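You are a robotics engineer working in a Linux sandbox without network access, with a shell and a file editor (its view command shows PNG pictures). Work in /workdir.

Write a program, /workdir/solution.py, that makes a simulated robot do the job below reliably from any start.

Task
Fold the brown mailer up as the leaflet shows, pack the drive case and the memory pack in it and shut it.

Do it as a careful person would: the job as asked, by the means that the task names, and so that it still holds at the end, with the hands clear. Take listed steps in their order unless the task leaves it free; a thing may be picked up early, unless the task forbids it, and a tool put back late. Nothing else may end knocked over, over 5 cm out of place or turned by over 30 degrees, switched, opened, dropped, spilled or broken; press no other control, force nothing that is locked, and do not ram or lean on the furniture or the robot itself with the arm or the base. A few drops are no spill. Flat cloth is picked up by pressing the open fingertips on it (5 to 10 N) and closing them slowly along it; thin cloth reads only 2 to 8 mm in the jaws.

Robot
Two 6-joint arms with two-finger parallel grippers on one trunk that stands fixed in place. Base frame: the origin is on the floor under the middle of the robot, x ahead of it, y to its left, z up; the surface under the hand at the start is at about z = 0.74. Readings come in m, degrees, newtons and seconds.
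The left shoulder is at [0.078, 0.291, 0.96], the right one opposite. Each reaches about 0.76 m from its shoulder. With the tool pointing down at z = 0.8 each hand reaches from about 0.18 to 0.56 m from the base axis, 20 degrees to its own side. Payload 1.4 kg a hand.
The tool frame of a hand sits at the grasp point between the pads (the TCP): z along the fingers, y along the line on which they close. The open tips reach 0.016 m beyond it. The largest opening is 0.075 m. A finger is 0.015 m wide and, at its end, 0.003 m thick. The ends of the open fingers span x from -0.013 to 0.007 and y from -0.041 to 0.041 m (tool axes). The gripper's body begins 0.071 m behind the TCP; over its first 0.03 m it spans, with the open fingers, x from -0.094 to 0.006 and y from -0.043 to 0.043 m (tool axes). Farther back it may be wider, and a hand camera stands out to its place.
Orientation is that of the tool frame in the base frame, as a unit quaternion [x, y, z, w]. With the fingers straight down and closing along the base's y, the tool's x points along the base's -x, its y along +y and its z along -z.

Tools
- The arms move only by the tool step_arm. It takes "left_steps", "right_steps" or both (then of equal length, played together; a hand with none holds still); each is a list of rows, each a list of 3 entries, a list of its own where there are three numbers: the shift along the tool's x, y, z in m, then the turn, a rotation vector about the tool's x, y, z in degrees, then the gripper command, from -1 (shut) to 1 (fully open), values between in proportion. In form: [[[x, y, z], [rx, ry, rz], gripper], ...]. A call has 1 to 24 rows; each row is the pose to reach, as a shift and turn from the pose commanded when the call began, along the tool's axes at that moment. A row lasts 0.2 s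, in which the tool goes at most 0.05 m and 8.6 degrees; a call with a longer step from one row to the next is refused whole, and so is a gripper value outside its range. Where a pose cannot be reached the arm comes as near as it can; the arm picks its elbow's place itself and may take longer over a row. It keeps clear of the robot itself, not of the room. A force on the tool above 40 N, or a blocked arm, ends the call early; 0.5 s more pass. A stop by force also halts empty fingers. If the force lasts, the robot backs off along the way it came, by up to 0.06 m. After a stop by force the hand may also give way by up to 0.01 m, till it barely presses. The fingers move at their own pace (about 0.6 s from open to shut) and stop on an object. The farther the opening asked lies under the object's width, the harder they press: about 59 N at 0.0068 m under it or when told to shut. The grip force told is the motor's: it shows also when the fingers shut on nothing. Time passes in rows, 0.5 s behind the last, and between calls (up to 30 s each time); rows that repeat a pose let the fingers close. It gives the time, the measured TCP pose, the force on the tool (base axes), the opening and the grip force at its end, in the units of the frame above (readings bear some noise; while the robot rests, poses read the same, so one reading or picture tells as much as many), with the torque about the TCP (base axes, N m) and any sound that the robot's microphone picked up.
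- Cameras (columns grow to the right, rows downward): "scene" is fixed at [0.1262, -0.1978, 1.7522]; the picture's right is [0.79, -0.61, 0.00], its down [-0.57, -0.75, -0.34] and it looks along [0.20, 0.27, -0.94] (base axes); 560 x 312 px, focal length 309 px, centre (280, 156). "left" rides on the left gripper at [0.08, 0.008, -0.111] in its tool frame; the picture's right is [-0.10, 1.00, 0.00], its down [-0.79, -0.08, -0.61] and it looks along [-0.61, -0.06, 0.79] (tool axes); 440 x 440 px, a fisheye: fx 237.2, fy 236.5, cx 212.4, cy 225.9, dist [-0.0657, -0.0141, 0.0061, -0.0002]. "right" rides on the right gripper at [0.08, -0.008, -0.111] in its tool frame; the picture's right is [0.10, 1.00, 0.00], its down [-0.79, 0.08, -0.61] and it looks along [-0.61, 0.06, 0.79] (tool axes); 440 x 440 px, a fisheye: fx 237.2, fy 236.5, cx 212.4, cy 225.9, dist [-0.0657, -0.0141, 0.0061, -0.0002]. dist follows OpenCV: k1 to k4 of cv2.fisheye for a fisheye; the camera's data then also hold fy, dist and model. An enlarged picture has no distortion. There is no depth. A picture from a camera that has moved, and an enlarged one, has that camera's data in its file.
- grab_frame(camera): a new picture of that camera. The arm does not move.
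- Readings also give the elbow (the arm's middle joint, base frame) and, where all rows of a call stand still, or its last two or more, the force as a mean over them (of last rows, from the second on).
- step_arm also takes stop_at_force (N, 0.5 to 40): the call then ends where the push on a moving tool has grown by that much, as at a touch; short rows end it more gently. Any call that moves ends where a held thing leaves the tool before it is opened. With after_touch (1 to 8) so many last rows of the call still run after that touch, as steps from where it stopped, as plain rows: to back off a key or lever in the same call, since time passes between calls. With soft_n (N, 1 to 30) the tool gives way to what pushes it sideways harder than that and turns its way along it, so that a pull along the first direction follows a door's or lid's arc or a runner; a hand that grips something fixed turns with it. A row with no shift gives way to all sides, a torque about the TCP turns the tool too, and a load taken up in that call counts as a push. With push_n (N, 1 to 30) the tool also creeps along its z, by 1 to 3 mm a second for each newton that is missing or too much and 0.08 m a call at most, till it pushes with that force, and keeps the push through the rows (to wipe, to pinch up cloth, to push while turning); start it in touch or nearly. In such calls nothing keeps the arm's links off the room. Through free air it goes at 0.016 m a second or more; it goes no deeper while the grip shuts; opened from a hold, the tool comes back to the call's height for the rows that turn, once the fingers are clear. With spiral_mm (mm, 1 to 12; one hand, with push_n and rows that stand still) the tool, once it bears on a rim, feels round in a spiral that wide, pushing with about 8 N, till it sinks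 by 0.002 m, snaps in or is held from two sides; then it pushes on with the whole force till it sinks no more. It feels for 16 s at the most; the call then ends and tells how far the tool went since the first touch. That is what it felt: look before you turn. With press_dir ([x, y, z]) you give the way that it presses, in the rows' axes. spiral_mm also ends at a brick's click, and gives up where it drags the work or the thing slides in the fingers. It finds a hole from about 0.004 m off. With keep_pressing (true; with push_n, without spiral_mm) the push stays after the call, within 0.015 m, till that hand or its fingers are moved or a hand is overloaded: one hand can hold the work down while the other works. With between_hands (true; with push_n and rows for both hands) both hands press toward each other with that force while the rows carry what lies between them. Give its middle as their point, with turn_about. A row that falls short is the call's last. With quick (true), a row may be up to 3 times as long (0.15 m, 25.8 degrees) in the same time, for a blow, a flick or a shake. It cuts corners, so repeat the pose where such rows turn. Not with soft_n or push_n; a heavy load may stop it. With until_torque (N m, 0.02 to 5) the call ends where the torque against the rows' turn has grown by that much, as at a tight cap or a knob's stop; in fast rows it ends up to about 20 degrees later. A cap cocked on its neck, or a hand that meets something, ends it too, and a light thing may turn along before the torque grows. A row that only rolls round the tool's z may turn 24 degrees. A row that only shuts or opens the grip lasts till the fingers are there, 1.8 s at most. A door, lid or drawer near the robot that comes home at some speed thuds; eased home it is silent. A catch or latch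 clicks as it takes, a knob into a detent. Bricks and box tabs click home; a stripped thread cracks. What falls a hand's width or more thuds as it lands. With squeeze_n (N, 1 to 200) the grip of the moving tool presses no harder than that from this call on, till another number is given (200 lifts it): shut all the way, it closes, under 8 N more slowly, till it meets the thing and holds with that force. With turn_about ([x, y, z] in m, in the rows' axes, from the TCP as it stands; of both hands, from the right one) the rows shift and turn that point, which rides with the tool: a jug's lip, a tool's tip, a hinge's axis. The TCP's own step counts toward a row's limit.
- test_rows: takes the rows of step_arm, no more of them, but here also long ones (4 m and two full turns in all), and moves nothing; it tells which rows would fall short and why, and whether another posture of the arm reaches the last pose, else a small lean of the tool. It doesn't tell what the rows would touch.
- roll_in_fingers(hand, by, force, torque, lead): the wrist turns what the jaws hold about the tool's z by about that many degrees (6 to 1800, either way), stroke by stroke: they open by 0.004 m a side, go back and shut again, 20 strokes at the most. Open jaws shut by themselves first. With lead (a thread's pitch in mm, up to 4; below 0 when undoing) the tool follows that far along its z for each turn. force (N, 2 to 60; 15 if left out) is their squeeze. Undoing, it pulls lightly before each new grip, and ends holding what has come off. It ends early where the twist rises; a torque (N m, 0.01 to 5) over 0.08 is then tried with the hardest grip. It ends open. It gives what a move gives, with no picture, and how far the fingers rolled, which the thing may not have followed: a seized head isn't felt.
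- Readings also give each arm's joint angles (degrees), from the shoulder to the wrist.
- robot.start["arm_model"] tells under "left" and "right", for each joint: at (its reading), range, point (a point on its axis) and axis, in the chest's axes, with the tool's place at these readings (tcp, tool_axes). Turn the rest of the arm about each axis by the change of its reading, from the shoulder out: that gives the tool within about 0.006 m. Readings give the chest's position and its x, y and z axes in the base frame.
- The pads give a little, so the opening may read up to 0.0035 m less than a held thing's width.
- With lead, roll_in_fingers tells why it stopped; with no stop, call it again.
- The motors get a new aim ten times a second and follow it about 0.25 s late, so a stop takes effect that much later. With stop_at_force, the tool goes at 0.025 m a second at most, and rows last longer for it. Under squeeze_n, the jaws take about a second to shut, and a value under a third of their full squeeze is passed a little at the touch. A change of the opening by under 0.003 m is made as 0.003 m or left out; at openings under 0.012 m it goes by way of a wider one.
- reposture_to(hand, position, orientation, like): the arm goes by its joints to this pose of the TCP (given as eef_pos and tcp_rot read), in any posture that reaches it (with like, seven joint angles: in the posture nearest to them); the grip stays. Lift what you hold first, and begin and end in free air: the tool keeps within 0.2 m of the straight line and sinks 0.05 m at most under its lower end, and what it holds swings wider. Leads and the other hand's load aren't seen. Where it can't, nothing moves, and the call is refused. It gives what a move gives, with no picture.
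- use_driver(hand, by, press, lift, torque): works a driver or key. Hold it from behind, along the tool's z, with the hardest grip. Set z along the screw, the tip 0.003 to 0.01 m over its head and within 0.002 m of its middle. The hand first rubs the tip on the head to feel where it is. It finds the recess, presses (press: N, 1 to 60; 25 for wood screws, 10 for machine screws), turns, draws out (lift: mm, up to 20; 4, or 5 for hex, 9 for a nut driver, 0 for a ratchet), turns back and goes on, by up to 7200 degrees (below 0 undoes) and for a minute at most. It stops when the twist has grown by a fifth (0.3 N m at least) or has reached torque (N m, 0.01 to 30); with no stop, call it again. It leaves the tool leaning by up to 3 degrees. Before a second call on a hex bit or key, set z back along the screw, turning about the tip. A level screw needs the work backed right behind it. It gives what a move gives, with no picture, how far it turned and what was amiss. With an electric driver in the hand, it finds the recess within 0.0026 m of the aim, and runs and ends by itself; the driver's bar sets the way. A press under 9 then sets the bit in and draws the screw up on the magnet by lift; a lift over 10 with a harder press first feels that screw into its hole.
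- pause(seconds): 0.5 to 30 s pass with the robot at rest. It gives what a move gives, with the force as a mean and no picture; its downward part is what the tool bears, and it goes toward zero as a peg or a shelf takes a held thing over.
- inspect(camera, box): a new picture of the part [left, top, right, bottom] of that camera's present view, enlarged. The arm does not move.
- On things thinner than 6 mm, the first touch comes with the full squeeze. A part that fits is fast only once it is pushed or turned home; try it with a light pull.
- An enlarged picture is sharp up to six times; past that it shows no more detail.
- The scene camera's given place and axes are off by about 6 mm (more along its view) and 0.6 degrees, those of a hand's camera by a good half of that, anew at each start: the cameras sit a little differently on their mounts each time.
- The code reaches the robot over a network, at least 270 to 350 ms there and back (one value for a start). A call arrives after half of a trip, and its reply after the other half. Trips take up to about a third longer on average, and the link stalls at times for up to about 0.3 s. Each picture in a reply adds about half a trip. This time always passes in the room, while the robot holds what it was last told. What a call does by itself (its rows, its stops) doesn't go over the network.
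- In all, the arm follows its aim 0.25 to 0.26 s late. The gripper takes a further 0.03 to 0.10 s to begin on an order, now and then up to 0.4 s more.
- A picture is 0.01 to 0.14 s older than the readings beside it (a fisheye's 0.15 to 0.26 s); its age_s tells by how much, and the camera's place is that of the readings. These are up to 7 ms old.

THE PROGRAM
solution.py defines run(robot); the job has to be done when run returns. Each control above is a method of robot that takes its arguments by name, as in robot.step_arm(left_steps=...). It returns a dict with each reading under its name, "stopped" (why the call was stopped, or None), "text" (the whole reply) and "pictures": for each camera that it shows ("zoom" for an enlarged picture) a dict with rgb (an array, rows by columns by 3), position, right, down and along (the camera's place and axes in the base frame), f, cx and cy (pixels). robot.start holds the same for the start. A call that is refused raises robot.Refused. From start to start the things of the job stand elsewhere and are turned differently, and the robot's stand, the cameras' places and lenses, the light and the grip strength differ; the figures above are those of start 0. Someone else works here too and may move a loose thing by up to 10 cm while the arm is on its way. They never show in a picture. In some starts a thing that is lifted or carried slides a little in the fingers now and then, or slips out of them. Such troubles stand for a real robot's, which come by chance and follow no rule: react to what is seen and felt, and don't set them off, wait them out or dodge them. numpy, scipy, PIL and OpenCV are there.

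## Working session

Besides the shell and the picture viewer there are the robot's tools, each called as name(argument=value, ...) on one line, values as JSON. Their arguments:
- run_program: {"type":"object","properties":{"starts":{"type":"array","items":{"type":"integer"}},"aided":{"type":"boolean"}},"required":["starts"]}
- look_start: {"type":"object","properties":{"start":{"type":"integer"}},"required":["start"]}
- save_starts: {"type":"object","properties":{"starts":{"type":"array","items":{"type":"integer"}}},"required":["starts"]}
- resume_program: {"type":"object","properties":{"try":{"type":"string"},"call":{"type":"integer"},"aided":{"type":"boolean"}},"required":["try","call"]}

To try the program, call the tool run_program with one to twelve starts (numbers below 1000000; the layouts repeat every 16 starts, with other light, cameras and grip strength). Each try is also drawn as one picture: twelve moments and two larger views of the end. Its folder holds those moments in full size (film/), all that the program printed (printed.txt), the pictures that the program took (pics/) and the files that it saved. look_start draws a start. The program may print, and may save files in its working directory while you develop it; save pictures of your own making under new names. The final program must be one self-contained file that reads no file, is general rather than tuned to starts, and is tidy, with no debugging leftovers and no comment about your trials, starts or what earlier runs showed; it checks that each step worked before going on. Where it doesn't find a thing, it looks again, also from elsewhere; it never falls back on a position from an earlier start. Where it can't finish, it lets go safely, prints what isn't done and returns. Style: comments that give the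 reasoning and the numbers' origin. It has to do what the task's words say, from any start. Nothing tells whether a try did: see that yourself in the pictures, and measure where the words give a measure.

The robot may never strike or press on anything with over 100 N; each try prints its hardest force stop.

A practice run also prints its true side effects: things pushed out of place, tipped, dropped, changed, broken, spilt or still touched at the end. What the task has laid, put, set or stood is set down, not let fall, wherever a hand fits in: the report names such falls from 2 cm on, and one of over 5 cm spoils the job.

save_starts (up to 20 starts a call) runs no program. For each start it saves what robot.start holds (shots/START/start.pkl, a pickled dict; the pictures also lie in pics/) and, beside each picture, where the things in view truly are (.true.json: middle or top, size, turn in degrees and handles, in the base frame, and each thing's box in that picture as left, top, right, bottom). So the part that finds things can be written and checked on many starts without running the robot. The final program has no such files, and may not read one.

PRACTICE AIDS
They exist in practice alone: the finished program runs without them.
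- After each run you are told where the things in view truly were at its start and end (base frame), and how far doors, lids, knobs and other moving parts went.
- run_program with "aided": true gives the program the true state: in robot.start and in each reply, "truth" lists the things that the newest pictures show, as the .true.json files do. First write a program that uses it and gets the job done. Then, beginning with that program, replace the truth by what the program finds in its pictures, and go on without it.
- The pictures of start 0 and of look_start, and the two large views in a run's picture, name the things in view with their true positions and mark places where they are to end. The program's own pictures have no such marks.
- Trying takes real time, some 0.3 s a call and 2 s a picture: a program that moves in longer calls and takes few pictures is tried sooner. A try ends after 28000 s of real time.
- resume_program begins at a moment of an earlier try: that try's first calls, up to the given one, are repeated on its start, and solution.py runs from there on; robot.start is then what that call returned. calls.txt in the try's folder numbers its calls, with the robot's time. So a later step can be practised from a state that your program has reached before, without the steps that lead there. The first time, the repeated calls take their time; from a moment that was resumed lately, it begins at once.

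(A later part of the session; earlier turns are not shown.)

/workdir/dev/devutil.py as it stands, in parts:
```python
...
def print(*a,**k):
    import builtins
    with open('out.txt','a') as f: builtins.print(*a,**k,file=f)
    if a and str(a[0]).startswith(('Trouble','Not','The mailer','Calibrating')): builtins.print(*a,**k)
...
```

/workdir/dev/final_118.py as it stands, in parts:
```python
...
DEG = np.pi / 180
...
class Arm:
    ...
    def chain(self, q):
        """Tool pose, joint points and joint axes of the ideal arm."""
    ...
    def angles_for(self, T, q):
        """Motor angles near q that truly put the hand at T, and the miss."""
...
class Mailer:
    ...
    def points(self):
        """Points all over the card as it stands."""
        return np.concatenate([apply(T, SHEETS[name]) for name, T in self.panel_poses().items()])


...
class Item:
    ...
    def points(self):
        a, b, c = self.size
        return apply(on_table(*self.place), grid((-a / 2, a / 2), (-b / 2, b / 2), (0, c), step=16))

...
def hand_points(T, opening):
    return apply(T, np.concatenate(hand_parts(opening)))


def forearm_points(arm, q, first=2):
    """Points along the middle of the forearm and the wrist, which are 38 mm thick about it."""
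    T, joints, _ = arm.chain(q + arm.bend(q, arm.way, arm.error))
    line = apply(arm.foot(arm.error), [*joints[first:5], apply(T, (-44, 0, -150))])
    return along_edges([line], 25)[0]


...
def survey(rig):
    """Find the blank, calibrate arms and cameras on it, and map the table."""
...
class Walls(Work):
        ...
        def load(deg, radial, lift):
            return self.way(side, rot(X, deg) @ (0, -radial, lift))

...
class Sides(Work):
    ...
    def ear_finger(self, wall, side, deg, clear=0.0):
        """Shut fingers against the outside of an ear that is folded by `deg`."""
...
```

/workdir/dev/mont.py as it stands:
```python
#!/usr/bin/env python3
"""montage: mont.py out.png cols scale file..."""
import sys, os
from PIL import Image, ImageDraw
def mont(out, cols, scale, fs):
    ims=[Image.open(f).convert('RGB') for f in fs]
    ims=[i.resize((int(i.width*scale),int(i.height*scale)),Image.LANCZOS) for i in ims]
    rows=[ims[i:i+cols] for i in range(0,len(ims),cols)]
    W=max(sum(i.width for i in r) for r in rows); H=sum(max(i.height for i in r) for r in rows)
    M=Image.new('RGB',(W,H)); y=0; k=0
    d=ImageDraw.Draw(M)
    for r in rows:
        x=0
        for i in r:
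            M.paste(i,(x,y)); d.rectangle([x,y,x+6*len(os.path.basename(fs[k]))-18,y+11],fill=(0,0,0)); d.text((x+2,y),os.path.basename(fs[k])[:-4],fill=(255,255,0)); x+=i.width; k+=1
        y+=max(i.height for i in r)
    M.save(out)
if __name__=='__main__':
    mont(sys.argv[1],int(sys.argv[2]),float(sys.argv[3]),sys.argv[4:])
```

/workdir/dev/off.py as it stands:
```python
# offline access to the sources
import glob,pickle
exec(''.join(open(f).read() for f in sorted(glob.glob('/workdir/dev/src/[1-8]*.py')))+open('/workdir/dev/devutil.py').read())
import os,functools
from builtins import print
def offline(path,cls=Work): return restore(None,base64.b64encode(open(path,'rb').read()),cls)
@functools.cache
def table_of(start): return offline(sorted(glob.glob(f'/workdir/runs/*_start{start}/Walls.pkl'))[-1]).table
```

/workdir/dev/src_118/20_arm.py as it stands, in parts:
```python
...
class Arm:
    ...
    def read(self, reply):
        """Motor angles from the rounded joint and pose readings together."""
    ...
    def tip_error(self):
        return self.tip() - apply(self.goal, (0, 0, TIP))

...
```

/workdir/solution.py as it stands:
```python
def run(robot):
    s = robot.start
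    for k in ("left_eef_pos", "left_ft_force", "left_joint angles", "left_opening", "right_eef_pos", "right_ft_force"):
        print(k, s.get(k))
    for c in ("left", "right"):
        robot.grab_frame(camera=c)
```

resume_program(try="118_start500002", call=405)

```text
start 500002: the program ran to its end; ended at 788 s after 2 calls; force stops 0; side effects: drive case is still touched; picture: runs/120_start500002/film.png
truly, at the start (base frame, m): brown mailer middle [0.499, -0.13, 0.741], turned 33.0 degrees; drive case middle [0.515, 0.312, 0.748], turned -113.0 degrees; brown mailer inside top [0.497, -0.127, 0.743], turned 33.0 degrees; memory pack middle [0.518, -0.355, 0.748], turned -94.0 degrees; brown mailer left wall top middle [0.367, -0.217, 0.741], turned to 0.0 degrees (shut 90.0, open 0.0); brown mailer tuck flap middle [0.363, 0.076, 0.741], turned to -0.0 degrees (shut 90.0, open 0.0); brown mailer left inner wall middle [0.34, -0.235, 0.741], turned to 0.0 degrees (shut 90.0, open 0.0); brown mailer left outer wall middle [0.396, -0.198, 0.741], turned to -0.0 degrees (shut 90.0, open 0.0); brown mailer left front ear middle [0.45, -0.262, 0.741], turned to -0.0 degrees (shut 90.0, open 0.0); brown mailer lid middle [0.407, 0.01, 0.741], turned to -0.0 degrees (shut 90.0, open 0.0); brown mailer left back ear middle [0.358, -0.123, 0.741], turned to 0.0 degrees (shut 90.0, open 0.0); brown mailer left lid wing middle [0.32, -0.048, 0.741], turned to 0.0 degrees (shut 90.0, open 0.0); brown mailer right lid wing middle [0.494, 0.068, 0.741], turned to 0.0 degrees (shut 90.0, open 0.0); brown mailer front wall middle [0.546, -0.2, 0.741], turned to 0.0 degrees (shut 90.0, open 0.0); brown mailer back wall middle [0.452, -0.059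, 0.741], turned to -0.0 degrees (shut 90.0, open 0.0); brown mailer right back ear middle [0.548, 0.002, 0.741], turned to 0.0 degrees (shut 90.0, open 0.0)
truly, at the end (base frame, m): brown mailer middle [0.434, 0.0, 0.741], turned -89.0 degrees; drive case middle [0.438, 0.013, 0.819], turned 90.0 degrees; memory pack middle [0.436, -0.047, 0.751], turned -179.0 degrees; brown mailer lid middle [0.489, 0.0, 0.855], turned to 0.5 degrees (shut 90.0, open 0.0); brown mailer left wall top middle [0.433, 0.09, 0.802], turned to 93.7 degrees (shut 90.0, open 0.0); brown mailer back wall middle [0.488, 0.0, 0.772], turned to 89.3 degrees (shut 90.0, open 0.0); brown mailer front wall middle [0.38, -0.001, 0.772], turned to 89.3 degrees (shut 90.0, open 0.0); brown mailer left inner wall middle [0.433, 0.086, 0.772], turned to 85.6 degrees (shut 90.0, open 0.0); brown mailer left outer wall middle [0.433, 0.093, 0.772], turned to 89.6 degrees (shut 90.0, open 0.0); brown mailer left lid wing middle [0.487, 0.105, 0.855], turned to 1.4 degrees (shut 90.0, open 0.0); brown mailer right wall top middle [0.435, -0.09, 0.802], turned to 91.2 degrees (shut 90.0, open 0.0); brown mailer right inner wall middle [0.435, -0.087, 0.772], turned to 88.1 degrees (shut 90.0, open 0.0); brown mailer tuck flap middle [0.489, 0.0, 0.934], turned to 0.1 degrees (shut 90.0, open 0.0); brown mailer right outer wall middle [0.435, -0.094, 0.772], turned to 89.5 degrees (shut 90.0, open 0.0); brown mailer right lid wing middle [0.49, -0.104, 0.855], turned to 0.0 degrees (shut 90.0, open 0.0); mailer leaflet middle [0.856, -0.046, 0.873], turned -90.0 degrees
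truly, parts that move: brown mailer left wall top turns from 90 (shut) to 0 (open) degrees: 0 at the start, 0 to 98 on the way, 93.7 at the end; brown mailer tuck flap turns from 90 (shut) to 0 (open) degrees: -0 at the start, -0 to 0.1 on the way, 0.1 at the end; brown mailer left inner wall turns from 90 (shut) to 0 (open) degrees: 0 at the start, 0 to 108.8 on the way, 85.6 at the end; brown mailer left outer wall turns from 90 (shut) to 0 (open) degrees: -0 at the start, -0.1 to 90.4 on the way, 89.6 at the end; brown mailer left front ear turns from 90 (shut) to 0 (open) degrees: -0 at the start, -19.8 to 139.7 on the way, 89.5 at the end; brown mailer lid turns from 90 (shut) to 0 (open) degrees: -0 at the start, -0 to 10.5 on the way, 0.5 at the end; brown mailer left back ear turns from 90 (shut) to 0 (open) degrees: 0 at the start, -23.8 to 143.1 on the way, 89.5 at the end; brown mailer left lid wing turns from 90 (shut) to 0 (open) degrees: 0 at the start, 0 to 2.3 on the way, 1.4 at the end
left_eef_pos [0.4309, 0.0067, 0.8367]
left_ft_force [-0.9, -0.4, 0.9]
left_joint angles [43.3, 39.4, 0.0, 85.7, 35.6, 93.5, -44.0]
left_opening 0.0377
right_eef_pos [0.4306, -0.2358, 0.8608]
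right_ft_force [-1.9, 1.0, -0.7]
```

```bash
cd /workdir && cp dev/final_118.py solution.py; awk 'NR>=444 && NR<=466' runs/118_start500002/calls.txt; cat runs/118_start500002/pics/451_left.json; cat runs/118_start500002/pics/497_left.json
```

```text
444 861.9 s step_arm
445 863.1 s step_arm
446 868.6 s step_arm
447 868.9 s inspect
448 869.3 s grab_frame
449 869.8 s grab_frame
450 872.0 s step_arm
451 873.0 s step_arm
452 874.1 s step_arm
453 875.1 s step_arm
454 876.9 s step_arm
455 877.9 s step_arm
456 878.9 s step_arm
457 879.9 s step_arm
458 881.6 s step_arm
459 882.6 s step_arm
460 883.6 s step_arm
461 884.6 s step_arm
462 886.4 s step_arm
463 888.2 s step_arm
464 890.4 s step_arm
465 892.0 s step_arm
466 893.6 s step_arm
{"position": [0.3974, 0.1049, 0.9485], "right": [0.9573, -0.0127, 0.2888], "down": [-0.2242, -0.6632, 0.7141], "along": [0.1825, -0.7483, -0.6377], "f": 237.2, "cx": 212.4, "cy": 225.9, "fy": 236.5, "dist": [-0.0657, -0.0141, 0.0061, -0.0002], "model": "fisheye", "age_s": 0.201}{"position": [0.3951, 0.1099, 0.9511], "right": [0.9537, -0.0166, 0.3004], "down": [-0.2354, -0.6629, 0.7108], "along": [0.1873, -0.7485, -0.6362], "f": 237.2, "cx": 212.4, "cy": 225.9, "fy": 236.5, "dist": [-0.0657, -0.0141, 0.0061, -0.0002], "model": "fisheye", "age_s": 0.206}
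```

```bash
cd /workdir && grep -c "stopped:" runs/10[257]_*/out.txt runs/11[07]_*/out.txt | awk -F: '{printf "%s ", $2} END {print ""}'; grep -h -B3 "stopped:" runs/10[257]_*/out.txt runs/11[07]_*/out.txt | cut -c1-170 | head -60; grep -h "adrift" runs/10[257]_*/out.txt runs/11[07]_*/out.txt | head -20
```

```text
1 0 3 6 0 1 1 2 1 1 0 1 2 1 1 3 5 1 1 1 2 2 0 2 0 0 1 1 1 1 1 4 1 0 1 1 1 1 8 1 2 0 2 1 
   6 [-33.7 -69.9  72.2] [ 0. -1.  3.] topR=60
   9 [-33.4 -68.7  61.5] [ 0. -0.  3.] topR=92
   12 [-33.3 -68.9  56.6] [-2. -0.  5.] outerR=88 topR=98 innerR=20
stopped: stopped in row 3 (right hand): the held thing left the tool; the commanded pose is now the measured one
--
   6 [-30.4  70.2  69.9] [1. 1. 2.] topL=57
   9 [-30.7  70.1  59.3] [-0.  0.  3.] topL=90
   12 [-31.5  70.5  54.4] [-3.  2.  7.] topL=94 innerL=32
stopped: stopped in row 3 (left hand): the held thing left the tool; the commanded pose is now the measured one
--
   6 [-37.1 -73.1  68.6] [-1. -3.  4.] topR=70
   9 [-36.  -73.6  59.3] [ 0. -2.  4.] topR=99
   12 [-36.5 -70.2  55.9] [-3. -3.  7.] innerR=14
stopped: stopped in row 3 (right hand): the held thing left the tool; the commanded pose is now the measured one
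   15 [-32.8 -73.4  50.2] [-1. -1.  8.] innerR=41
stopped: stopped in row 1 (right hand): the held thing left the tool; the commanded pose is now the measured one
--
   6 [-34.6 -70.8  72.6] [ 1. -2.  2.] topR=58
   9 [-34.8 -68.9  63.5] [0. 0. 3.] topR=87
   12 [-34.4 -70.   57.9] [-1. -1.  6.] outerR=88 topR=99 innerR=14
stopped: stopped in row 3 (right hand): the held thing left the tool; the commanded pose is now the measured one
stopped: stopped in row 1 (right hand): the held thing left the tool; the commanded pose is now the measured one
stopped: stopped in row 1 (right hand): the held thing left the tool; the commanded pose is now the measured one
stopped: stopped in row 1 (right hand): the held thing left the tool; the commanded pose is now the measured one
stopped: stopped in row 1 (right hand): the held thing left the tool; the commanded pose is now the measured one
   15 [-32.4 -72.3  51.5] [-1. -1.  5.] innerR=37
stopped: stopped in row 1 (right hand): the held thing left the tool; the commanded pose is now the measured one
--
   9 [-31.5 -72.5  60.3] [ 1. -0.  2.] topR=97 innerR=8
   12 [-30.6 -71.4  54.8] [ 0. -1.  4.] topR=100 innerR=22
   15 [-29.9 -73.4  48.9] [-2. -2.  6.] innerR=42
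stopped: stopped in row 1 (right hand): the held thing left the tool; the commanded pose is now the measured one
--
   6 [-30.   71.5  69.5] [1. 1. 3.] topL=56
   9 [-30.5  72.2  57.1] [0. 1. 3.] topL=92
   12 [-31.4  72.   51.8] [-1.  2.  4.] topL=95 innerL=35
stopped: stopped in row 3 (left hand): the held thing left the tool; the commanded pose is now the measured one
--
   6 [-34.7 -69.9  71.9] [ 0. -2.  4.] topR=62
   9 [-34.3 -70.4  59.4] [1. 1. 2.] topR=98
   12 [-34.8 -69.6  56.7] [-2. -2.  7.] innerR=15
stopped: stopped in row 3 (right hand): the held thing left the tool; the commanded pose is now the measured one
   15 [-32.7 -72.2  50. ] [-2. -1.  6.] innerR=39
stopped: stopped in row 1 (right hand): the held thing left the tool; the commanded pose is now the measured one
--
   6 [-32.  -72.2  71.1] [ 2. -2.  2.] topR=63
   9 [-32.7 -70.2  61.4] [1. 1. 2.] topR=93
   12 [-32.2 -69.4  57.7] [-1. -2.  7.] topR=99 innerR=15
stopped: stopped in row 3 (right hand): the held thing left the tool; the commanded pose is now the measured one
--
   6 [-30.8  69.1  71.7] [-1.  1.  4.] topL=56
   9 [-30.5  71.2  58.2] [-0. -1.  2.] outerL=88 topL=93
   12 [-30.2  72.8  53.3] [-2.  1.  6.] topL=95 innerL=36
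stopped: stopped in row 3 (left hand): the held thing left the tool; the commanded pose is now the measured one
--
   6 [-30.9  70.6  64.9] [ 2. -0.  3.] topL=72
   9 [-31.7  71.4  57.7] [ 0. -0.  3.] topL=91
   12 [-31.1  73.4  51.7] [-2.  1.  6.] topL=94 innerL=38
stopped: stopped in row 2 (left hand): the held thing left the tool; the commanded pose is now the measured one
--
adrift left [ 0.   0.3  0.   0.1  0.2 -0. ] [ 0.4  0.9 -0.6  0.4  0.5  0.4]
adrift right [ 0.1  0.1  0.1 -0.1  0.2  0.1] [ 0.3  1.  -0.7  0.5  0.5  0.4]
adrift left [ 0.4 -1.9  1.9 -3.8  1.4  0.8] [ 0.4  0.8 -0.6  0.5  0.6  0.5]
adrift right [ 0.8 -0.8  0.4  0.2  2.2  0.7] [ 0.3  1.1 -0.7  0.5  0.6  0.3]
adrift left [ 0.  -0.6  0.  -0.5  0.1  0.2] [ 0.2  0.9 -0.7  0.6  0.3  0.4]
adrift right [ 0.1 -0.  -0.1  0.4  0.7  0.2] [ 0.3  0.8 -0.2  0.2  0.6  0.5]
```

```bash
cd /workdir && cat runs/10[57]_*/log.txt runs/11[07]_*/log.txt | grep -v "^#" | sed -E 's/-?[0-9]+(\.[0-9]+)?/N/g' | sort | uniq -c | sort -rn | cut -c1-260 | head -50
```

```text
   9546 t: N
   9546 right_tcp_rot: [N, N, N, N]
   9546 right_opening: N
   9546 right_joint angles: [N, N, N, N, N, N, N]
   9546 right_grip_force: N
   9546 right_ft_torque: [N, N, N]
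   9546 right_ft_force: [N, N, N]
   9546 right_elbow: [N, N, N]
   9546 right_eef_pos: [N, N, N]
   9546 left_tcp_rot: [N, N, N, N]
   9546 left_opening: N
   9546 left_joint angles: [N, N, N, N, N, N, N]
   9546 left_grip_force: N
   9546 left_ft_torque: [N, N, N]
   9546 left_ft_force: [N, N, N]
   9546 left_elbow: [N, N, N]
   9546 left_eef_pos: [N, N, N]
   9546 chest position: [N, N, N]
   9546 chest axes: [[N, N, N], [N, N, N], [N, N, N]]
   5491 left joints allow a turn about the tool's z of: [N, N]
   4902 right joints allow a turn about the tool's z of: [N, N]
   4901 
    683 right_mean force: [N, N, N]
    683 left_mean force: [N, N, N]
    260 stops so far: N, the hardest at N N
     64 heard: click, click
     23 stopped in row N (left hand): the held thing left the tool; the commanded pose is now the measured one
     19 stopped in row N (right hand): the held thing left the tool; the commanded pose is now the measured one
      4 left hand out of reach, approached as far as the arm can: row N (row N: the arm would meet the other arm; short by N m and N degrees)
      3 the right forearm leant on something, up to N N
      2 right hand out of reach, approached as far as the arm can: row N (row N: the arm would meet the other arm; short by N m and N degrees)
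      1 stopped in row N (right hand): the force on the tool passed its limit at N N (the readings are from after the stop); the commanded pose is now the measured one
```

```bash
cd /workdir && grep -B26 "leant" runs/1[01]*/log.txt | grep -E "leant|#" | cut -c1-260; cat > /tmp/drift.py <<'E'
exec(open('/workdir/dev/off.py').read())
import builtins
for d in sorted(glob.glob('/workdir/runs/10[257]_start*')+glob.glob('/workdir/runs/110_start*')):
    txt=open(d+'/out.txt').read(); out=[]
    for n in ('make_room','pack_memory','pack_drive','fold_flap'):
        if n=='make_room' or not os.path.exists(f'{d}/{n}.pkl'): continue
        w=offline(f'{d}/{n}.pkl')
        out.append(' '.join(f'{np.linalg.norm(a.tip_error()):4.1f}' for a in w.rig.arms))
    builtins.print(d.split('/')[-1],'stops L',txt.count('(left hand): the held'),'R',txt.count('(right hand): the held'),' | '.join(out))
E
python3 /tmp/drift.py
```

```text
runs/103_start207/log.txt-#235 inspect ['overview', 'look', 'review', 'secure', 'fold_ears', 'succeeds'] [('camera', 'scene'), ('box', 4)]
runs/103_start207/log.txt-#236 grab_frame ['look', 'look', 'review', 'secure', 'fold_ears', 'succeeds'] [('camera', 'left')]
runs/103_start207/log.txt-#237 grab_frame ['look', 'look', 'review', 'secure', 'fold_ears', 'succeeds'] [('camera', 'right')]
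runs/103_start207/log.txt-#238 step_arm ['send', 'move', 'fold_ear', 'fold_ears', 'succeeds', 'do'] [('right_steps', 23)]
runs/103_start207/log.txt:the right forearm leant on something, up to 7 N
runs/105_start303/log.txt-#267 inspect ['overview', 'look', 'review', 'secure', 'fold_ears', 'succeeds'] [('camera', 'scene'), ('box', 4)]
runs/105_start303/log.txt-#268 grab_frame ['look', 'look', 'review', 'secure', 'fold_ears', 'succeeds'] [('camera', 'left')]
runs/105_start303/log.txt-#269 grab_frame ['look', 'look', 'review', 'secure', 'fold_ears', 'succeeds'] [('camera', 'right')]
runs/105_start303/log.txt-#270 step_arm ['send', 'move', 'fold_ear', 'fold_ears', 'succeeds', 'do'] [('right_steps', 23)]
runs/105_start303/log.txt:the right forearm leant on something, up to 7 N
runs/107_start319/log.txt-#246 inspect ['overview', 'look', 'review', 'secure', 'fold_ears', 'succeeds'] [('camera', 'scene'), ('box', 4)]
runs/107_start319/log.txt-#247 grab_frame ['look', 'look', 'review', 'secure', 'fold_ears', 'succeeds'] [('camera', 'left')]
runs/107_start319/log.txt-#248 grab_frame ['look', 'look', 'review', 'secure', 'fold_ears', 'succeeds'] [('camera', 'right')]
runs/107_start319/log.txt-#249 step_arm ['send', 'move', 'fold_ear', 'fold_ears', 'succeeds', 'do'] [('right_steps', 23)]
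runs/107_start319/log.txt:the right forearm leant on something, up to 6 N
runs/107_start319/log.txt-#250 step_arm ['send', 'move', 'fold_ear', 'fold_ears', 'succeeds', 'do'] [('right_steps', 21)]
runs/107_start319/log.txt:the right forearm leant on something, up to 5 N
102_start129 stops L 0 R 1  4.9  0.7 |  4.9  1.3 |  2.4  1.2
102_start200 stops L 0 R 0 
102_start202 stops L 1 R 2  1.4  2.5 |  1.4  2.5 |  4.5  2.3
102_start203 stops L 0 R 6  3.5  1.0 |  3.5  2.8 |  4.7  2.8
102_start204 stops L 0 R 0  1.6  0.7 |  1.7  1.5 |  1.6  1.7
102_start205 stops L 0 R 1  2.5  1.4 |  2.5  2.2 |  2.0  1.9
102_start212 stops L 1 R 0  0.3  4.5 |  0.3  3.0 |  2.4  3.3
102_start227 stops L 0 R 2  3.2  2.4 |  3.3  1.5 |  4.6  1.5
102_start230 stops L 0 R 1  4.9  1.7 |  4.9  2.3 |  2.9  2.2
102_start247 stops L 1 R 0  1.9  4.2 |  1.9  3.5 |  1.1  3.8
102_start254 stops L 0 R 0  3.2  2.7 |  3.3  1.8 |  3.4  1.7
102_start274 stops L 1 R 0  3.3  1.3 |  3.3  2.9 |  2.0  2.0
105_start300 stops L 1 R 1  4.8  4.3 |  4.7  3.9 |  4.4  3.9
105_start301 stops L 1 R 0  2.4  2.3 |  2.5  3.5 |  2.0  3.6
105_start302 stops L 0 R 1  1.2  2.8 |  1.2  2.4 |  2.1  2.1
105_start303 stops L 1 R 3  0.7  2.2 |  0.9  1.8 |  2.0  1.8
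105_start304 stops L 3 R 2  2.0  2.9 |  2.0  2.4 |  3.4  2.3
105_start305 stops L 0 R 0  1.3  0.8 |  1.3  1.4 |  2.0  1.4
105_start306 stops L 1 R 0  1.3  3.2 |  1.4  2.3 |  2.0  2.2
105_start307 stops L 1 R 0  2.8  2.5 |  2.9  4.3 |  2.2  4.3
105_start308 stops L 1 R 1  3.3  1.3 |  3.3  1.4 |  3.7  1.3
105_start309 stops L 1 R 1  2.6  6.1 |  2.6  5.3 |  1.8  5.0
105_start310 stops L 0 R 0  1.7  1.2 |  1.7  1.5 |  0.4  1.5
105_start311 stops L 1 R 1  2.4  2.2 |  2.4  1.4 |  2.2  1.2
107_start312 stops L 0 R 0  1.3  4.0 |  1.4  1.8 |  3.7  1.8
107_start313 stops L 0 R 0  2.1  3.8 |  1.9  2.8 |  1.6  3.7
107_start314 stops L 1 R 0  2.1  4.3 |  2.1  3.6 |  2.5  3.6
107_start315 stops L 0 R 1  1.7  1.6 |  1.8  1.9 |  2.7  1.9
107_start316 stops L 0 R 1  2.8  3.4 |  2.8  3.0 |  3.2  2.8
107_start317 stops L 1 R 0  0.8  3.0 |  1.0  3.2 |  2.8  3.2
107_start318 stops L 1 R 0  0.8  2.0 |  0.8  4.1 |  1.5  4.1
107_start319 stops L 1 R 3  2.1  1.1 |  2.2  2.6 |  4.1  2.6
107_start320 stops L 1 R 0  1.4  3.1 |  1.4  2.6 |  1.8  3.0
107_start321 stops L 0 R 0  3.8  2.1 |  3.8  0.8 |  1.5  0.9
107_start322 stops L 0 R 1  2.3  2.4 |  2.4  4.1 |  4.0  4.0
107_start323 stops L 1 R 0  1.3  4.4 |  1.3  4.7 |  2.6  4.7
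110_start173004 stops L 1 R 0  2.4  5.6 |  2.6  4.2 |  2.3  4.2
110_start217020 stops L 0 R 1  2.4  2.6 |  2.5  3.2 |  4.1  3.2
110_start272069 stops L 1 R 1  2.9  2.4 |  2.9  1.4 |  3.7  1.3
```

```bash
cd /workdir; cat dev/src/55_free.py; grep -n "leaflet" dev/src/44_survey.py; grep -A24 "^#249 " runs/107_start319/log.txt | grep right; grep -l "leant" runs/*/log.txt
```

```text
# ------------------------------------------------------------------ free air

# The hand's shape in the tool frame, from its stated sizes and its own camera's pictures.
# A finger is a blade: straight on the camera's side, sloping to the motor on the other.
FINGER = np.array([(x, y, z) for z in (16, 8, 0, -10, -20, -30, -40, -50, -60, -70)
                   for x, in grid((np.interp(z, (-50, -28, 16), (-94, -48, -5)), 6.5), step=14)
                   for y in (0, np.interp(z, (-62, -45, -16, 16), (30, 21, 8.7, 2.4)))])
HOUSING = [grid((-94, 6), (-48, 48), (-105, -71), step=20),         # the fingers' runners
           grid((-78, -10), (-34, 34), (-160, -105), step=24),      # the motor
           grid((-10, 70), (-8, 8), (-135, -118), step=20),         # the camera's stalk
           grid((70, 100), (-24, 24), (-138, -102), step=18)]       # the camera
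# Spheres (middle, radius) that the robot keeps clear of its own stand, as test_rows tells.
GUARDED = np.array([(86, 7, -121, 33), (30, 0, -128, 30), (-34, 0, -60, 85), (-35, 0, -155, 57),
                    (0, -32, 0, 35), (0, 32, 0, 35)], float)


def hand_parts(opening):
    finger = FINGER + opening / 2 * Y
    return [finger, finger * (1, -1, 1), *HOUSING]


def hand_points(T, opening):
    return apply(T, np.concatenate(hand_parts(opening)))


def forearm_points(arm, q, first=2):
    """Points along the middle of the forearm and the wrist, which are 38 mm thick about it."""
    T, joints, _ = arm.chain(q + arm.bend(q, arm.way, arm.error))
    line = apply(arm.foot(arm.error), [*joints[first:5], apply(T, (-44, 0, -150))])
    return along_edges([line], 25)[0]


def hide_arm(view, arm, T):
    """Mark the part of the picture that the arm, with its hand at T, covers."""
    mask, eye = np.zeros(view.open.shape, np.uint8), view.camera[:3, 3]
    for part in hand_parts(arm.opening):
        P = apply(T, part)
        if np.linalg.norm(P - eye, axis=1).min() > 30 and ((P - eye) @ view.camera[:3, 2]).min() > 0:
            cv2.fillConvexPoly(mask, cv2.convexHull(np.int32(view.project(P))), 1)
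    P = forearm_points(arm, arm.q, 1)
    for uv, away in zip(view.project(P), P - eye):
        if away @ view.camera[:3, 2] > 50:
            cv2.circle(mask, tuple(map(int, uv)), int(view.lens["f"] * 50 / np.linalg.norm(away)), 1, -1)
    view.open &= cv2.dilate(mask, np.ones((9, 9))) == 0


def gap_to_stand(T):
    P = apply(T, GUARDED[:, :3])
    a, b = P[:, 0] - 146, np.abs(P[:, 2] - 824) - 26
    inside = np.minimum(np.maximum(a, b), 0)
    return (np.hypot(np.maximum(a, 0), np.maximum(b, 0)) + inside - GUARDED[:, 3]).min()


def free_way(rig, arm, T, things, held=np.empty((0, 3)), wanted=22.0):
    """Poses that take the arm to T, `wanted` mm clear of the points `things` and of the robot.

    Near an end that is itself closer, the way only must not get any closer than that.
    """
    other = rig.arms[arm is rig.left]
    opening = max(arm.opening, 37.5 * (arm.grip + 1))
    solids = ((cKDTree(things), 0), (cKDTree(hand_points(other.goal, other.opening)), 12),
              (cKDTree(forearm_points(other, other.aim)), 45))

    def gaps(P, q):
        hand, links = np.r_[hand_points(P, opening), apply(P, held)], forearm_points(arm, q)
        near = [min(tree.query(hand, distance_upper_bound=110)[0].min(),
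                    tree.query(links, distance_upper_bound=150)[0].min() - 38) - radius
                for tree, radius in solids]
        return np.array([*near, gap_to_stand(P), hand[:, 2].min() - TABLE])

    ends = gaps(arm.goal, arm.aim), gaps(T, arm.angles_for(T, arm.aim)[0])
    needed, best = np.minimum(*ends) - 4, (-np.inf, None)
    detours = [np.array([back, out * arm.side, up]) for up in (0, 45, 90, 150, 220)
               for out in (0, 70, 150) for back in (0, -70)]
    for detour in sorted(detours, key=np.linalg.norm):
        level = max(arm.goal[2, 3], T[2, 3])
        stops = [shifted(P, detour + (level - P[2, 3]) * Z) for P in (arm.goal, T)]
        stops = [T] if not detour.any() else stops + [T]
        way, start, q = [], arm.goal, arm.aim
        for stop in stops:
            leg, q = swing(arm, start, q, stop)
            way, start = way + leg, stop
        worst = -np.inf if any(miss > 4.5 for *_, miss in way) else np.inf
        tips = np.array([P[:3, 3] for P, *_ in way])
        from_ends = np.linalg.norm(tips[:, None] - [arm.goal[:3, 3], T[:3, 3]], axis=2).min(1)
        for (P, q, _), mm in zip(way, from_ends):
            if worst < best[0]:
                break
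            worst = min(worst, (gaps(P, q) - np.minimum(needed + 0.1 * mm, wanted)).min())
        if best[1] is None or worst > best[0] + 1.5 or worst >= 0:
            best = worst, way
        if worst >= 0:
            break
    print("      way", arm.name, len(best[1]), round(best[0], 1), detour) if best[0] < 0 else None  # dbg
    require(best[0] > -8, f"the {arm.name} hand has no free way")
    return [P for P, *_ in best[1]]


def swing(arm, A, q, B, speed=24):
    """The way from pose A, at angles q, to pose B: the tips go straight, the joints turn evenly.

    Returns (pose, angles, miss) for each row, and the angles at B.
    """
    goal = arm.angles_for(B, q)[0]
    ends = [apply(P, TIP * Z) for P in (A, B)]

    def at(f):
        R = B[:3, :3] if f == 1 else arm.true_pose(q + (goal - q) * f)[:3, :3]
        return pose(ends[0] + (ends[1] - ends[0]) * f - TIP * R[:, 2], R)

    coarse = [at(f) for f in np.linspace(0, 1, 5)]
    n = 4 * max(max(mm / speed, deg / 7.5) for mm, deg in map(apart, coarse, coarse[1:]))
    rows = []
    for f in steps(0, 1, 1 / max(n, 1)):
        rows.append((at(f), *arm.angles_for(at(f), q + (goal - q) * f)))
    return rows, goal


61:    """Where the mat ends, and where the leaflet stands on it."""
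71:        # The leaflet is the largest patch of the top in which no camera sees the mat or the blank.
73:        leaflet = largest_blob(cv2.morphologyEx(np.uint8(covered), cv2.MORPH_OPEN, np.ones((7, 7))))
74:        self.leaflet = plan.distance(leaflet)
75:        columns = np.nonzero(leaflet.any(0))[0][::3]
76:        foot = plan.xy[leaflet.argmax(0)[columns], columns]
#249 step_arm ['send', 'move', 'fold_ear', 'fold_ears', 'succeeds', 'do'] [('right_steps', 23)]
right_eef_pos: [0.5002, -0.1343, 0.7773]
right_tcp_rot: [-0.117, 0.904, 0.412, -0.015]
right_ft_force: [-1.7, -0.8, 1.7]
right_ft_torque: [0.01, 0.01, 0.04]
right_opening: 0.0
right_grip_force: 43.4
right_joint angles: [5.9, 72.0, 0.0, 49.7, 62.3, 41.4, -10.5]
right_elbow: [0.3298, -0.2719, 1.0417]
right joints allow a turn about the tool's z of: [130.0, -110.0]
the right forearm leant on something, up to 6 N
#250 step_arm ['send', 'move', 'fold_ear', 'fold_ears', 'succeeds', 'do'] [('right_steps', 21)]
runs/086_start114/log.txt
runs/087_start111/log.txt
runs/089_start103/log.txt
runs/089_start110/log.txt
runs/089_start113/log.txt
runs/089_start115/log.txt
runs/089_start117/log.txt
runs/089_start127/log.txt
runs/093_start111/log.txt
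runs/097_start143/log.txt
runs/103_start207/log.txt
runs/105_start303/log.txt
runs/107_start319/log.txt
```

```bash
cd /workdir && cat dev/src/44_survey.py | sed -n 1,140p
```

```text
# ------------------------------------------------------------------ finding things on the table

class Plan:
    """A top view of a part of the table, `cell` mm to the pixel; rows go with x, columns with y."""

    def __init__(self, middle=(520, 0), half=(440, 680), cell=4.0):
        self.cell, self.corner = cell, np.subtract(middle, half)
        self.shape = tuple(int(2 * h / cell) + 1 for h in half)
        self.xy = self.corner + cell * np.moveaxis(np.indices(self.shape), 0, 2)

    def lay(self, view, image, height=0.0):
        """What `image` of that view shows at this height over the table; zero where it is hidden."""
        P = np.c_[self.xy.reshape(-1, 2), np.full(self.shape, TABLE + height).ravel()]
        return view.sample(np.float32(image) * view.open, view.project(P)).reshape(self.shape)

    def cover(self, outlines, frame=np.eye(4)):
        """The cells inside polygons that are given in `frame`."""
        mask = np.zeros(self.shape, np.uint8)
        for outline in outlines:
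            xy = apply(frame, np.c_[outline, np.zeros(len(outline))])[:, :2]
            cv2.fillPoly(mask, [np.int32(np.round((xy - self.corner)[:, ::-1] / self.cell * 16))], 1, shift=4)
        return mask > 0

    def distance(self, mask):
        """How far each cell is from the mask."""
        return cv2.distanceTransform(np.uint8(~mask), cv2.DIST_L2, 5) * self.cell

    def match(self, evidence, outlines, turns, allowed=True):
        """Where a shape best covers evidence of +1 and is ringed by -1; the score is 1 at best."""
        radius = max(np.hypot(*np.transpose(o)).max() for o in outlines) + 20
        stencil = Plan((0, 0), [np.ceil(radius / self.cell) * self.cell] * 2, self.cell)
        scores = []
        for turn in turns:
            inside = stencil.cover(outlines, on_table(0, 0, turn))
            ring = ~inside & (stencil.distance(inside) < 14)
            template = np.float32(inside / inside.sum() - ring / ring.sum()) / 2
            scores.append(cv2.filter2D(evidence, -1, template, borderType=cv2.BORDER_CONSTANT) * allowed)
        scores = np.array(scores)
        k, i, j = np.nonzero(scores >= scores.max() - 0.015)    # the peak is flat: take its middle
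        places = np.c_[self.xy[i, j], np.asarray(turns)[k]]
        best = places[scores[k, i, j].argmax()]
        off = places - best
        off[:, 2] = wrap(off[:, 2], 180)
        return best + off[np.abs(off).max(1) < 15].mean(0), scores.max()


BLANK = [panel[3] for panel in PANELS.values()]


def rectangle(x0, x1, y0, y1):
    return [(x0, y0), (x1, y0), (x1, y1), (x0, y1)]


def find_blank(view):
    """The flat blank's rough place, and the match's score."""
    plan = Plan()
    return plan.match(plan.lay(view, 1.0 * view.card - view.mat), BLANK, range(-180, 180, 4))


class Table:
    """Where the mat ends, and where the leaflet stands on it."""

    def __init__(self, views, blank):
        self.plan = plan = Plan()
        votes = sum(plan.lay(view, view.mat) for view in views)
        green = cv2.morphologyEx(np.uint8(votes > 0.7), cv2.MORPH_OPEN, np.ones((5, 5)))
        hull = cv2.convexHull(np.float32(plan.xy[largest_blob(green | plan.cover(BLANK, blank))]))
        self.top = plan.cover([hull[:, 0]])
        # Seen from the robot, the table's green front face passes for 14 mm more of its top.
        self.inside = plan.distance(~self.top) - 14
        # The leaflet is the largest patch of the top in which no camera sees the mat or the blank.
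        covered = self.top & (green == 0) & (plan.distance(plan.cover(BLANK, blank)) > 8)
        leaflet = largest_blob(cv2.morphologyEx(np.uint8(covered), cv2.MORPH_OPEN, np.ones((7, 7))))
        self.leaflet = plan.distance(leaflet)
        columns = np.nonzero(leaflet.any(0))[0][::3]
        foot = plan.xy[leaflet.argmax(0)[columns], columns]
        # Its sheet rises 255 mm while it leans back by 155.
        self.points = np.concatenate([np.c_[foot + (155 * f, 0), np.full(len(foot), TABLE + 255 * f)]
                                      for f in np.linspace(0, 1, 22)])

    def behind(self, view):
        """Where the view has the mat for its background."""
        rim = max(cv2.findContours(np.uint8(self.inside > 0), cv2.RETR_EXTERNAL, cv2.CHAIN_APPROX_NONE)[0], key=len)
        xy, mask = self.plan.xy[rim[:, 0, 1], rim[:, 0, 0]], np.zeros(view.open.shape, np.uint8)
        cv2.fillPoly(mask, [np.int32(view.project(np.c_[xy, np.full(len(xy), TABLE)]).clip(-9e3, 9e3))], 1)
        cv2.fillConvexPoly(mask, cv2.convexHull(np.int32(view.project(self.points).clip(-9e3, 9e3))), 0)
        return mask > 0

    def at(self, image, P):
        """Values of one of the plan's images under the points P."""
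        cells = (np.atleast_2d(P)[:, :2] - self.plan.corner) / self.plan.cell
        return map_coordinates(image, cells.T, order=1)


def largest_blob(mask):
    _, labels, stats, _ = cv2.connectedComponentsWithStats(np.uint8(mask))
    return labels == 1 + np.argmax(np.r_[stats[1:, cv2.CC_STAT_AREA], 0])


class Item:
    """A thing to pack: its size, and its place as x, y and the direction of its long side."""

    def __init__(self, name, size, white, squeeze, turn, lean, roll):
        self.name, self.size, self.white, self.place = name, np.array(size, float), white, None
        self.in_hand = self.packed = None   # its points in the hand that carries it; its place in the mailer
        self.squeeze = squeeze              # N: ample for its weight, and light enough for a carton
        self.turn = turn                    # of its long side in the mailer
        self.lean, self.roll = lean, roll   # of the fingers along and across it, so that the hand fits in
        self.outline = rectangle(*np.outer(size[:2], (-0.5, 0.5)).ravel())

    def points(self):
        a, b, c = self.size
        return apply(on_table(*self.place), grid((-a / 2, a / 2), (-b / 2, b / 2), (0, c), step=16))

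    def evidence(self, view):
        """For each pixel, 1 if it can show the item and -1 if it shows mat or card."""
        ground = view.card | view.mat & ~view.bright
        return np.float32(np.where(ground, -1, view.bright == self.white) * (view.light > 30) * view.open)

    def contrast(self, view, image, frame):
        """How well the rim of the item's top, about the origin of `frame`, lies on edges of the picture."""
        P, way = (np.c_[a, np.zeros(len(a))] for a in along_edges([self.outline + self.outline[:1]], 2))
        way = way @ frame[:3, :3].T
        uv, n = view.across(apply(frame, P), way, cross(way, Z))
        jump = sum(np.abs(view.sample(layer, uv + n) - view.sample(layer, uv - n)) for layer in image)
        return (jump / (jump + 0.15) * view.sample(np.float32(view.open), uv)).sum()

    def find(self, view, plan, allowed=True, level=0.0, turns=None):
        """The item's place in the plan and the match's score, which is 0.7 to 0.9 where it shows well."""
        turns = np.arange(-90, 90, 1.5 * plan.cell) if turns is None else turns
        place, score = plan.match(plan.lay(view, self.evidence(view), level + 0.8 * self.size[2]),
                                  [self.outline], turns, allowed)
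        # The item's sides are lost in its shadow; only the rim of its top is sharp.
        image = np.log(view.light + 20), view.brown
        for step in (1, 0.5):
            for axis in rot(Z, place[2]).T[[1, 2, 0]]:
                place = max((place + k * step * axis for k in range(-5, 6)),
                            key=lambda x: self.contrast(view, image, shifted(on_table(*x), (level + self.size[2]) * Z)))
        return place, score
```

```bash
cd /workdir; cmp solution.py dev/final_118.py && echo "solution = final_118"; cat > /tmp/lean.py <<'E'
exec(open('/workdir/dev/off.py').read())
import builtins
for r in ('097_start143','103_start207','105_start303','107_start319','107_start313','107_start318','105_start311'):
    d='/workdir/runs/'+r
    try: w=offline(d+'/close_sideR.pkl')
    except Exception as e: builtins.print(r,e); continue
    arm=w.arm[-1]; w.box.fold['back']=88
    leaf=cKDTree(w.table.points)
    T=w.ear_finger('back',-1,-12,14); q,_=arm.angles_for(T,arm.home)
    F=forearm_points(arm,q); dd,ii=leaf.query(F); k=dd.argmin()
    H=hand_points(T,0); dh,ih=leaf.query(H); kh=dh.argmin()
    builtins.print(r,'q',q/DEG,'fore',F[k],'leaf',w.table.points[ii[k]],round(dd[k]),'hand',H[kh],round(dh[kh]))
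    builtins.print('   joints',arm.chain(q)[1][2:].round().tolist())
    foot=w.table.points[:len(w.table.points)//22]; builtins.print('   foot',foot[[0,1,2,3,len(foot)//2,-3,-1],:2].round().tolist())
    tr=pickle.load(open(d+'/survey.pkl','rb'))['truth'].get('mailer leaflet'); builtins.print('   ',tr and {k:tr[k] for k in tr if k in('centre','size','yaw','tilt')})
E
python3 /tmp/lean.py; ls runs/107_start319/film runs/107_start319/pics | tr '\n' ' ' | cut -c1-2500
```

```text
solution = final_118
097_start143 q [ 4.9 62.5 69.8 40.6 40.9  4. ] fore [ 577.1 -261.   900.4] leaf [ 650.4 -272.   849.3] 90 hand [ 597.5 -220.6  788.1] 21
   joints [[313.0, -278.0, 1082.0], [534.0, -259.0, 961.0], [582.0, -255.0, 893.0], [544.0, -232.0, 865.0]]
   foot [[732.0, -332.0], [668.0, -320.0], [608.0, -308.0], [584.0, -296.0], [616.0, -116.0], [652.0, 76.0], [656.0, 100.0]]
    None
103_start207 q [ 4.9 63.4 67.7 42.2 40.8  3.7] fore [ 579.8 -258.2  900. ] leaf [ 650.4 -260.   849.3] 87 hand [ 599.8 -217.4  788.1] 20
   joints [[315.0, -278.0, 1078.0], [538.0, -259.0, 962.0], [586.0, -255.0, 893.0], [547.0, -231.0, 866.0]]
   foot [[728.0, -332.0], [664.0, -320.0], [608.0, -308.0], [584.0, -296.0], [612.0, -116.0], [648.0, 76.0], [656.0, 100.0]]
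    None
105_start303 q [ 4.5 63.5 67.6 42.4 40.7  3.2] fore [ 581.6 -262.   900. ] leaf [ 657.8 -272.   861.4] 86 hand [ 601.7 -221.1  788.1] 20
   joints [[316.0, -280.0, 1078.0], [539.0, -263.0, 962.0], [586.0, -259.0, 893.0], [548.0, -235.0, 865.0]]
   foot [[748.0, -332.0], [680.0, -320.0], [620.0, -308.0], [584.0, -296.0], [616.0, -104.0], [652.0, 88.0], [656.0, 112.0]]
    None
107_start319 q [ 4.9 62.4 69.9 40.6 40.8  3.8] fore [ 577.2 -259.6  900.4] leaf [ 650.4 -272.   849.3] 90 hand [ 597.6 -219.1  788.1] 24
   joints [[313.0, -278.0, 1082.0], [534.0, -259.0, 961.0], [582.0, -255.0, 893.0], [543.0, -231.0, 865.0]]
   foot [[740.0, -332.0], [676.0, -320.0], [612.0, -308.0], [584.0, -296.0], [616.0, -104.0], [652.0, 88.0], [664.0, 112.0]]
    None
107_start313 q [ 4.6 63.5 67.6 40.9 40.5  1.9] fore [ 578.1 -260.5  900.1] leaf [ 662.4 -276.   849.3] 100 hand [ 598.4 -219.8  788.1] 31
   joints [[315.0, -280.0, 1078.0], [539.0, -262.0, 962.0], [588.0, -258.0, 894.0], [550.0, -234.0, 866.0]]
   foot [[764.0, -360.0], [676.0, -348.0], [600.0, -336.0], [592.0, -324.0], [620.0, -132.0], [644.0, 60.0], [656.0, 84.0]]
    None
107_start318 q [ 3.5 65.6 63.4 45.9 38.1  3.6] fore [ 588.6 -256.6  899.2] leaf [ 687.  -256.   837.1] 116 hand [ 607.3 -214.5  788.1] 43
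   joints [[320.0, -284.0, 1069.0], [548.0, -270.0, 961.0], [593.0, -267.0, 891.0], [554.0, -242.0, 866.0]]
   foot [[744.0, -280.0], [628.0, -268.0], [628.0, -256.0], [628.0, -244.0], [632.0, -64.0], [636.0, 116.0], [636.0, 140.0]]
    None
105_start311 q [ 3.5 63.3 68.  41.2 37.7  7.1] fore [ 565.  -257.1  881.3] leaf [ 688.9 -164.   800.7] 175 hand [ 596.6 -190.   793.3] 79
   joints [[315.0, -284.0, 1079.0], [539.0, -271.0, 962.0], [587.0, -268.0, 894.0], [549.0, -242.0, 867.0]]
   foot [[652.0, -164.0], [648.0, -152.0], [648.0, -140.0], [648.0, -128.0], [628.0, 88.0], [792.0, 316.0], [804.0, 340.0]]
    None
runs/107_start319/film: 00_0s.png 01_39s.png 02_73s.png 03_110s.png 04_166s.png 05_235s.png 06_327s.png 07_452s.png 08_588s.png 09_732s.png 10_860s.png 11_989s.png  runs/107_start319/pics: 000_left.json 000_left.png 000_right.json 000_right.png 000_scene.json 000_scene.png 002_scene.json 002_scene.png 004_left.json 004_left.png 007_left.json 007_left.png 009_left.json 009_left.png 012_left.json 012_left.png 014_left.json 014_left.png 017_left.json 017_left.png 019_left.json 019_left.png 023_right.json 023_right.png 026_right.json 026_right.png 029_right.json 029_right.png 031_right.json 031_right.png 034_right.json 034_right.png 036_right.json 036_right.png 039_right.json 039_right.png 043_left.json 043_left.png 044_zoom.json 044_zoom.png 045_scene.json 045_scene.png 049_right.json 049_right.png 050_zoom.json 050_zoom.png 051_scene.json 051_scene.png 053_scene.json 053_scene.png 054_scene.json 054_scene.png 056_left.json 056_left.png 060_right.json 060_right.png 063_right.json 063_right.png 086_zoom.json 086_zoom.png 087_left.json 087_left.png 088_right.json 088_right.png 094_zoom.json 094_zoom.png 095_left.json 095_left.png 096_right.json 096_right.png 101_zoom.json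 101_zoom.png 102_left.json 102_left.png 103_right.json 103_right.png 108_zoom.json 108_zoom.png 109_left.json 109_left.png 110_right.json 110_right.png 115_zoom.json 115_zoom.png 116_left.json 116_left.png 117_right.json 117_right.png 120_zoom.json 120_zoom.png 121_left.json 121_left.png 122_right.json 122_right.png 128_zoom.json 128_zoom.png 129_left.json 129_left.png 130_right.json 130_right.png 141_zoom.json 141_zoom.png 142_left.json 142_left.png 143_right.json 143_right.png 151_zoom.json 151_zoom.png 152_left.json 152_left.png 154_right.json 154_right.png 163_zoom.json 163_zoom.png 164_left.json 164_left.png 165_right.json 165_right.png 170_zoom.json 170_zoom.png 171_left.json 171_left.png 172_right.json 172_right.png 176_zoom.json 176_zoom.png 177_left.json 177_left.png 178_right.json 178_right.png 195_zoom.json 195_zoom.png 196_left.json 196_left.png 197_right.json 197_right.png 202_zoom.json 202_zoom.png 203_left.json 203_left.png 205_right.json 205_right.png 222_zoom.json 222_zoom.png 223_left.json 223_left.png 224_right.json 224_right.png 228_zoom.json 228_zoom.png 229_left.json 229_left.png 230_right.json 230_right.png 234_zoom.json 234_zoom.png 235_left.json 235_left.png 236_right.json 236_right.png 241_zoom.json 241_zoom.png 242_left.json 242_left.png 244_right.json 244_right.png 
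```

```bash
cd /workdir && cat > dev/peek2.py <<'E'
import numpy as np
def run(robot):
    s = robot.start
    print([l for l in s["text"].splitlines() if "leant" in l or "right_joint" in l])
    p = robot.grab_frame(camera="scene")["pictures"]["scene"]
    d = np.array([0.58, -0.25, 0.87]) - p["position"]
    u, v = (p["f"] * d @ p[k] / (d @ p["along"]) + p[c] for k, c in (("right", "cx"), ("down", "cy")))
    robot.inspect(camera="scene", box=[int(max(0, u - 80)), int(max(0, v - 55)), int(min(560, u + 80)), int(min(312, v + 55))])
    for c in ("left", "right"):
        robot.grab_frame(camera=c)
E
cp dev/peek2.py solution.py
```

```text
(no output)
```

resume_program(try="107_start319", call=249)

```text
start 319: the program ran to its end; ended at 512 s after 4 calls; force stops 0; side effects: mailer left side is still touched; mailer left inner is still touched; mailer leaflet is still touched; picture: runs/121_start319/film.png
truly, at the start (base frame, m): brown mailer middle [0.358, -0.137, 0.741], turned -48.0 degrees; drive case middle [0.315, 0.313, 0.748], turned -173.0 degrees; brown mailer inside top [0.361, -0.135, 0.743], turned -48.0 degrees; memory pack middle [0.293, -0.359, 0.748], turned 133.0 degrees; brown mailer left inner wall middle [0.23, 0.005, 0.741], turned to 0.0 degrees (shut 90.0, open 0.0); brown mailer left wall top middle [0.252, -0.02, 0.741], turned to 0.0 degrees (shut 90.0, open 0.0); brown mailer right front ear middle [0.372, -0.277, 0.741], turned to -0.0 degrees (shut 90.0, open 0.0); brown mailer left outer wall middle [0.275, -0.045, 0.741], turned to -0.0 degrees (shut 90.0, open 0.0); brown mailer left back ear middle [0.344, 0.003, 0.741], turned to 0.0 degrees (shut 90.0, open 0.0); brown mailer front wall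 middle [0.295, -0.193, 0.741], turned to 0.0 degrees (shut 90.0, open 0.0); brown mailer left front ear middle [0.22, -0.108, 0.741], turned to -0.0 degrees (shut 90.0, open 0.0); brown mailer right outer wall middle [0.44, -0.23, 0.741], turned to -0.0 degrees (shut 90.0, open 0.0); brown mailer left lid wing middle [0.413, 0.052, 0.741], turned to 0.0 degrees (shut 90.0, open 0.0); brown mailer right wall top middle [0.463, -0.255, 0.741], turned to 0.0 degrees (shut 90.0, open 0.0); brown mailer right inner wall middle [0.485, -0.28, 0.741], turned to 0.0 degrees (shut 90.0, open 0.0); brown mailer back wall middle [0.421, -0.081, 0.741], turned to -0.0 degrees (shut 90.0, open 0.0)
truly, at the end (base frame, m): brown mailer middle [0.42, 0.0, 0.742], turned -90.0 degrees; drive case middle [0.315, 0.313, 0.748], turned -173.0 degrees; brown mailer inside top [0.424, 0.0, 0.743], turned -90.0 degrees; memory pack middle [0.292, -0.354, 0.748], turned -110.0 degrees; brown mailer left front ear middle [0.389, 0.09, 0.772], turned to 89.5 degrees (shut 90.0, open 0.0); brown mailer left inner wall middle [0.421, 0.087, 0.774], turned to 100.8 degrees (shut 90.0, open 0.0); brown mailer left outer wall middle [0.421, 0.094, 0.772], turned to 89.8 degrees (shut 90.0, open 0.0); brown mailer right back ear middle [0.479, -0.113, 0.77], turned to -9.8 degrees (shut 90.0, open 0.0); brown mailer left wall top middle [0.421, 0.09, 0.803], turned to 79.6 degrees (shut 90.0, open 0.0); brown mailer left back ear middle [0.452, 0.09, 0.772], turned to 89.5 degrees (shut 90.0, open 0.0); brown mailer right lid wing middle [0.478, -0.104, 0.855], turned to 0.0 degrees (shut 90.0, open 0.0); brown mailer right outer wall middle [0.42, -0.124, 0.742], turned to 0.3 degrees (shut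 90.0, open 0.0); brown mailer right wall top middle [0.42, -0.158, 0.742], turned to -0.0 degrees (shut 90.0, open 0.0); brown mailer front wall middle [0.365, 0.0, 0.772], turned to 87.7 degrees (shut 90.0, open 0.0); brown mailer right inner wall middle [0.42, -0.191, 0.742], turned to -0.0 degrees (shut 90.0, open 0.0); brown mailer left lid wing middle [0.478, 0.104, 0.855], turned to 1.5 degrees (shut 90.0, open 0.0)
truly, parts that move: brown mailer left inner wall turns from 90 (shut) to 0 (open) degrees: 0 at the start, 0 to 108.8 on the way, 100.8 at the end; brown mailer left wall top turns from 90 (shut) to 0 (open) degrees: 0 at the start, 0 to 98.1 on the way, 79.6 at the end; brown mailer right front ear turns from 90 (shut) to 0 (open) degrees: -0 at the start, -24 to 1.3 on the way, -10.5 at the end; brown mailer left outer wall turns from 90 (shut) to 0 (open) degrees: -0 at the start, -0.1 to 90.4 on the way, 89.8 at the end; brown mailer left back ear turns from 90 (shut) to 0 (open) degrees: 0 at the start, -23.5 to 143 on the way, 89.5 at the end; brown mailer front wall turns from 90 (shut) to 0 (open) degrees: 0 at the start, 0 to 145 on the way, 87.7 at the end; brown mailer left front ear turns from 90 (shut) to 0 (open) degrees: -0 at the start, -24 to 139.7 on the way, 89.5 at the end; brown mailer right outer wall turns from 90 (shut) to 0 (open) degrees: -0 at the start, -0 to 0.6 on the way, 0.3 at the end
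['right_joint angles: [5.9, 72.0, 0.0, 49.7, 62.3, 41.4, -10.5]', 'the right forearm leant on something, up to 6 N']
```

```bash
cd /workdir && cp dev/final_118.py solution.py; d=$(ls -d runs/121_*); ls $d/pics; python3 dev/mont.py /tmp/m.png 2 1.3 $(ls $d/pics/*.png | tail -4)
```

```text
293_scene.json
293_scene.png
294_zoom.json
294_zoom.png
295_left.json
295_left.png
296_right.json
296_right.png
```

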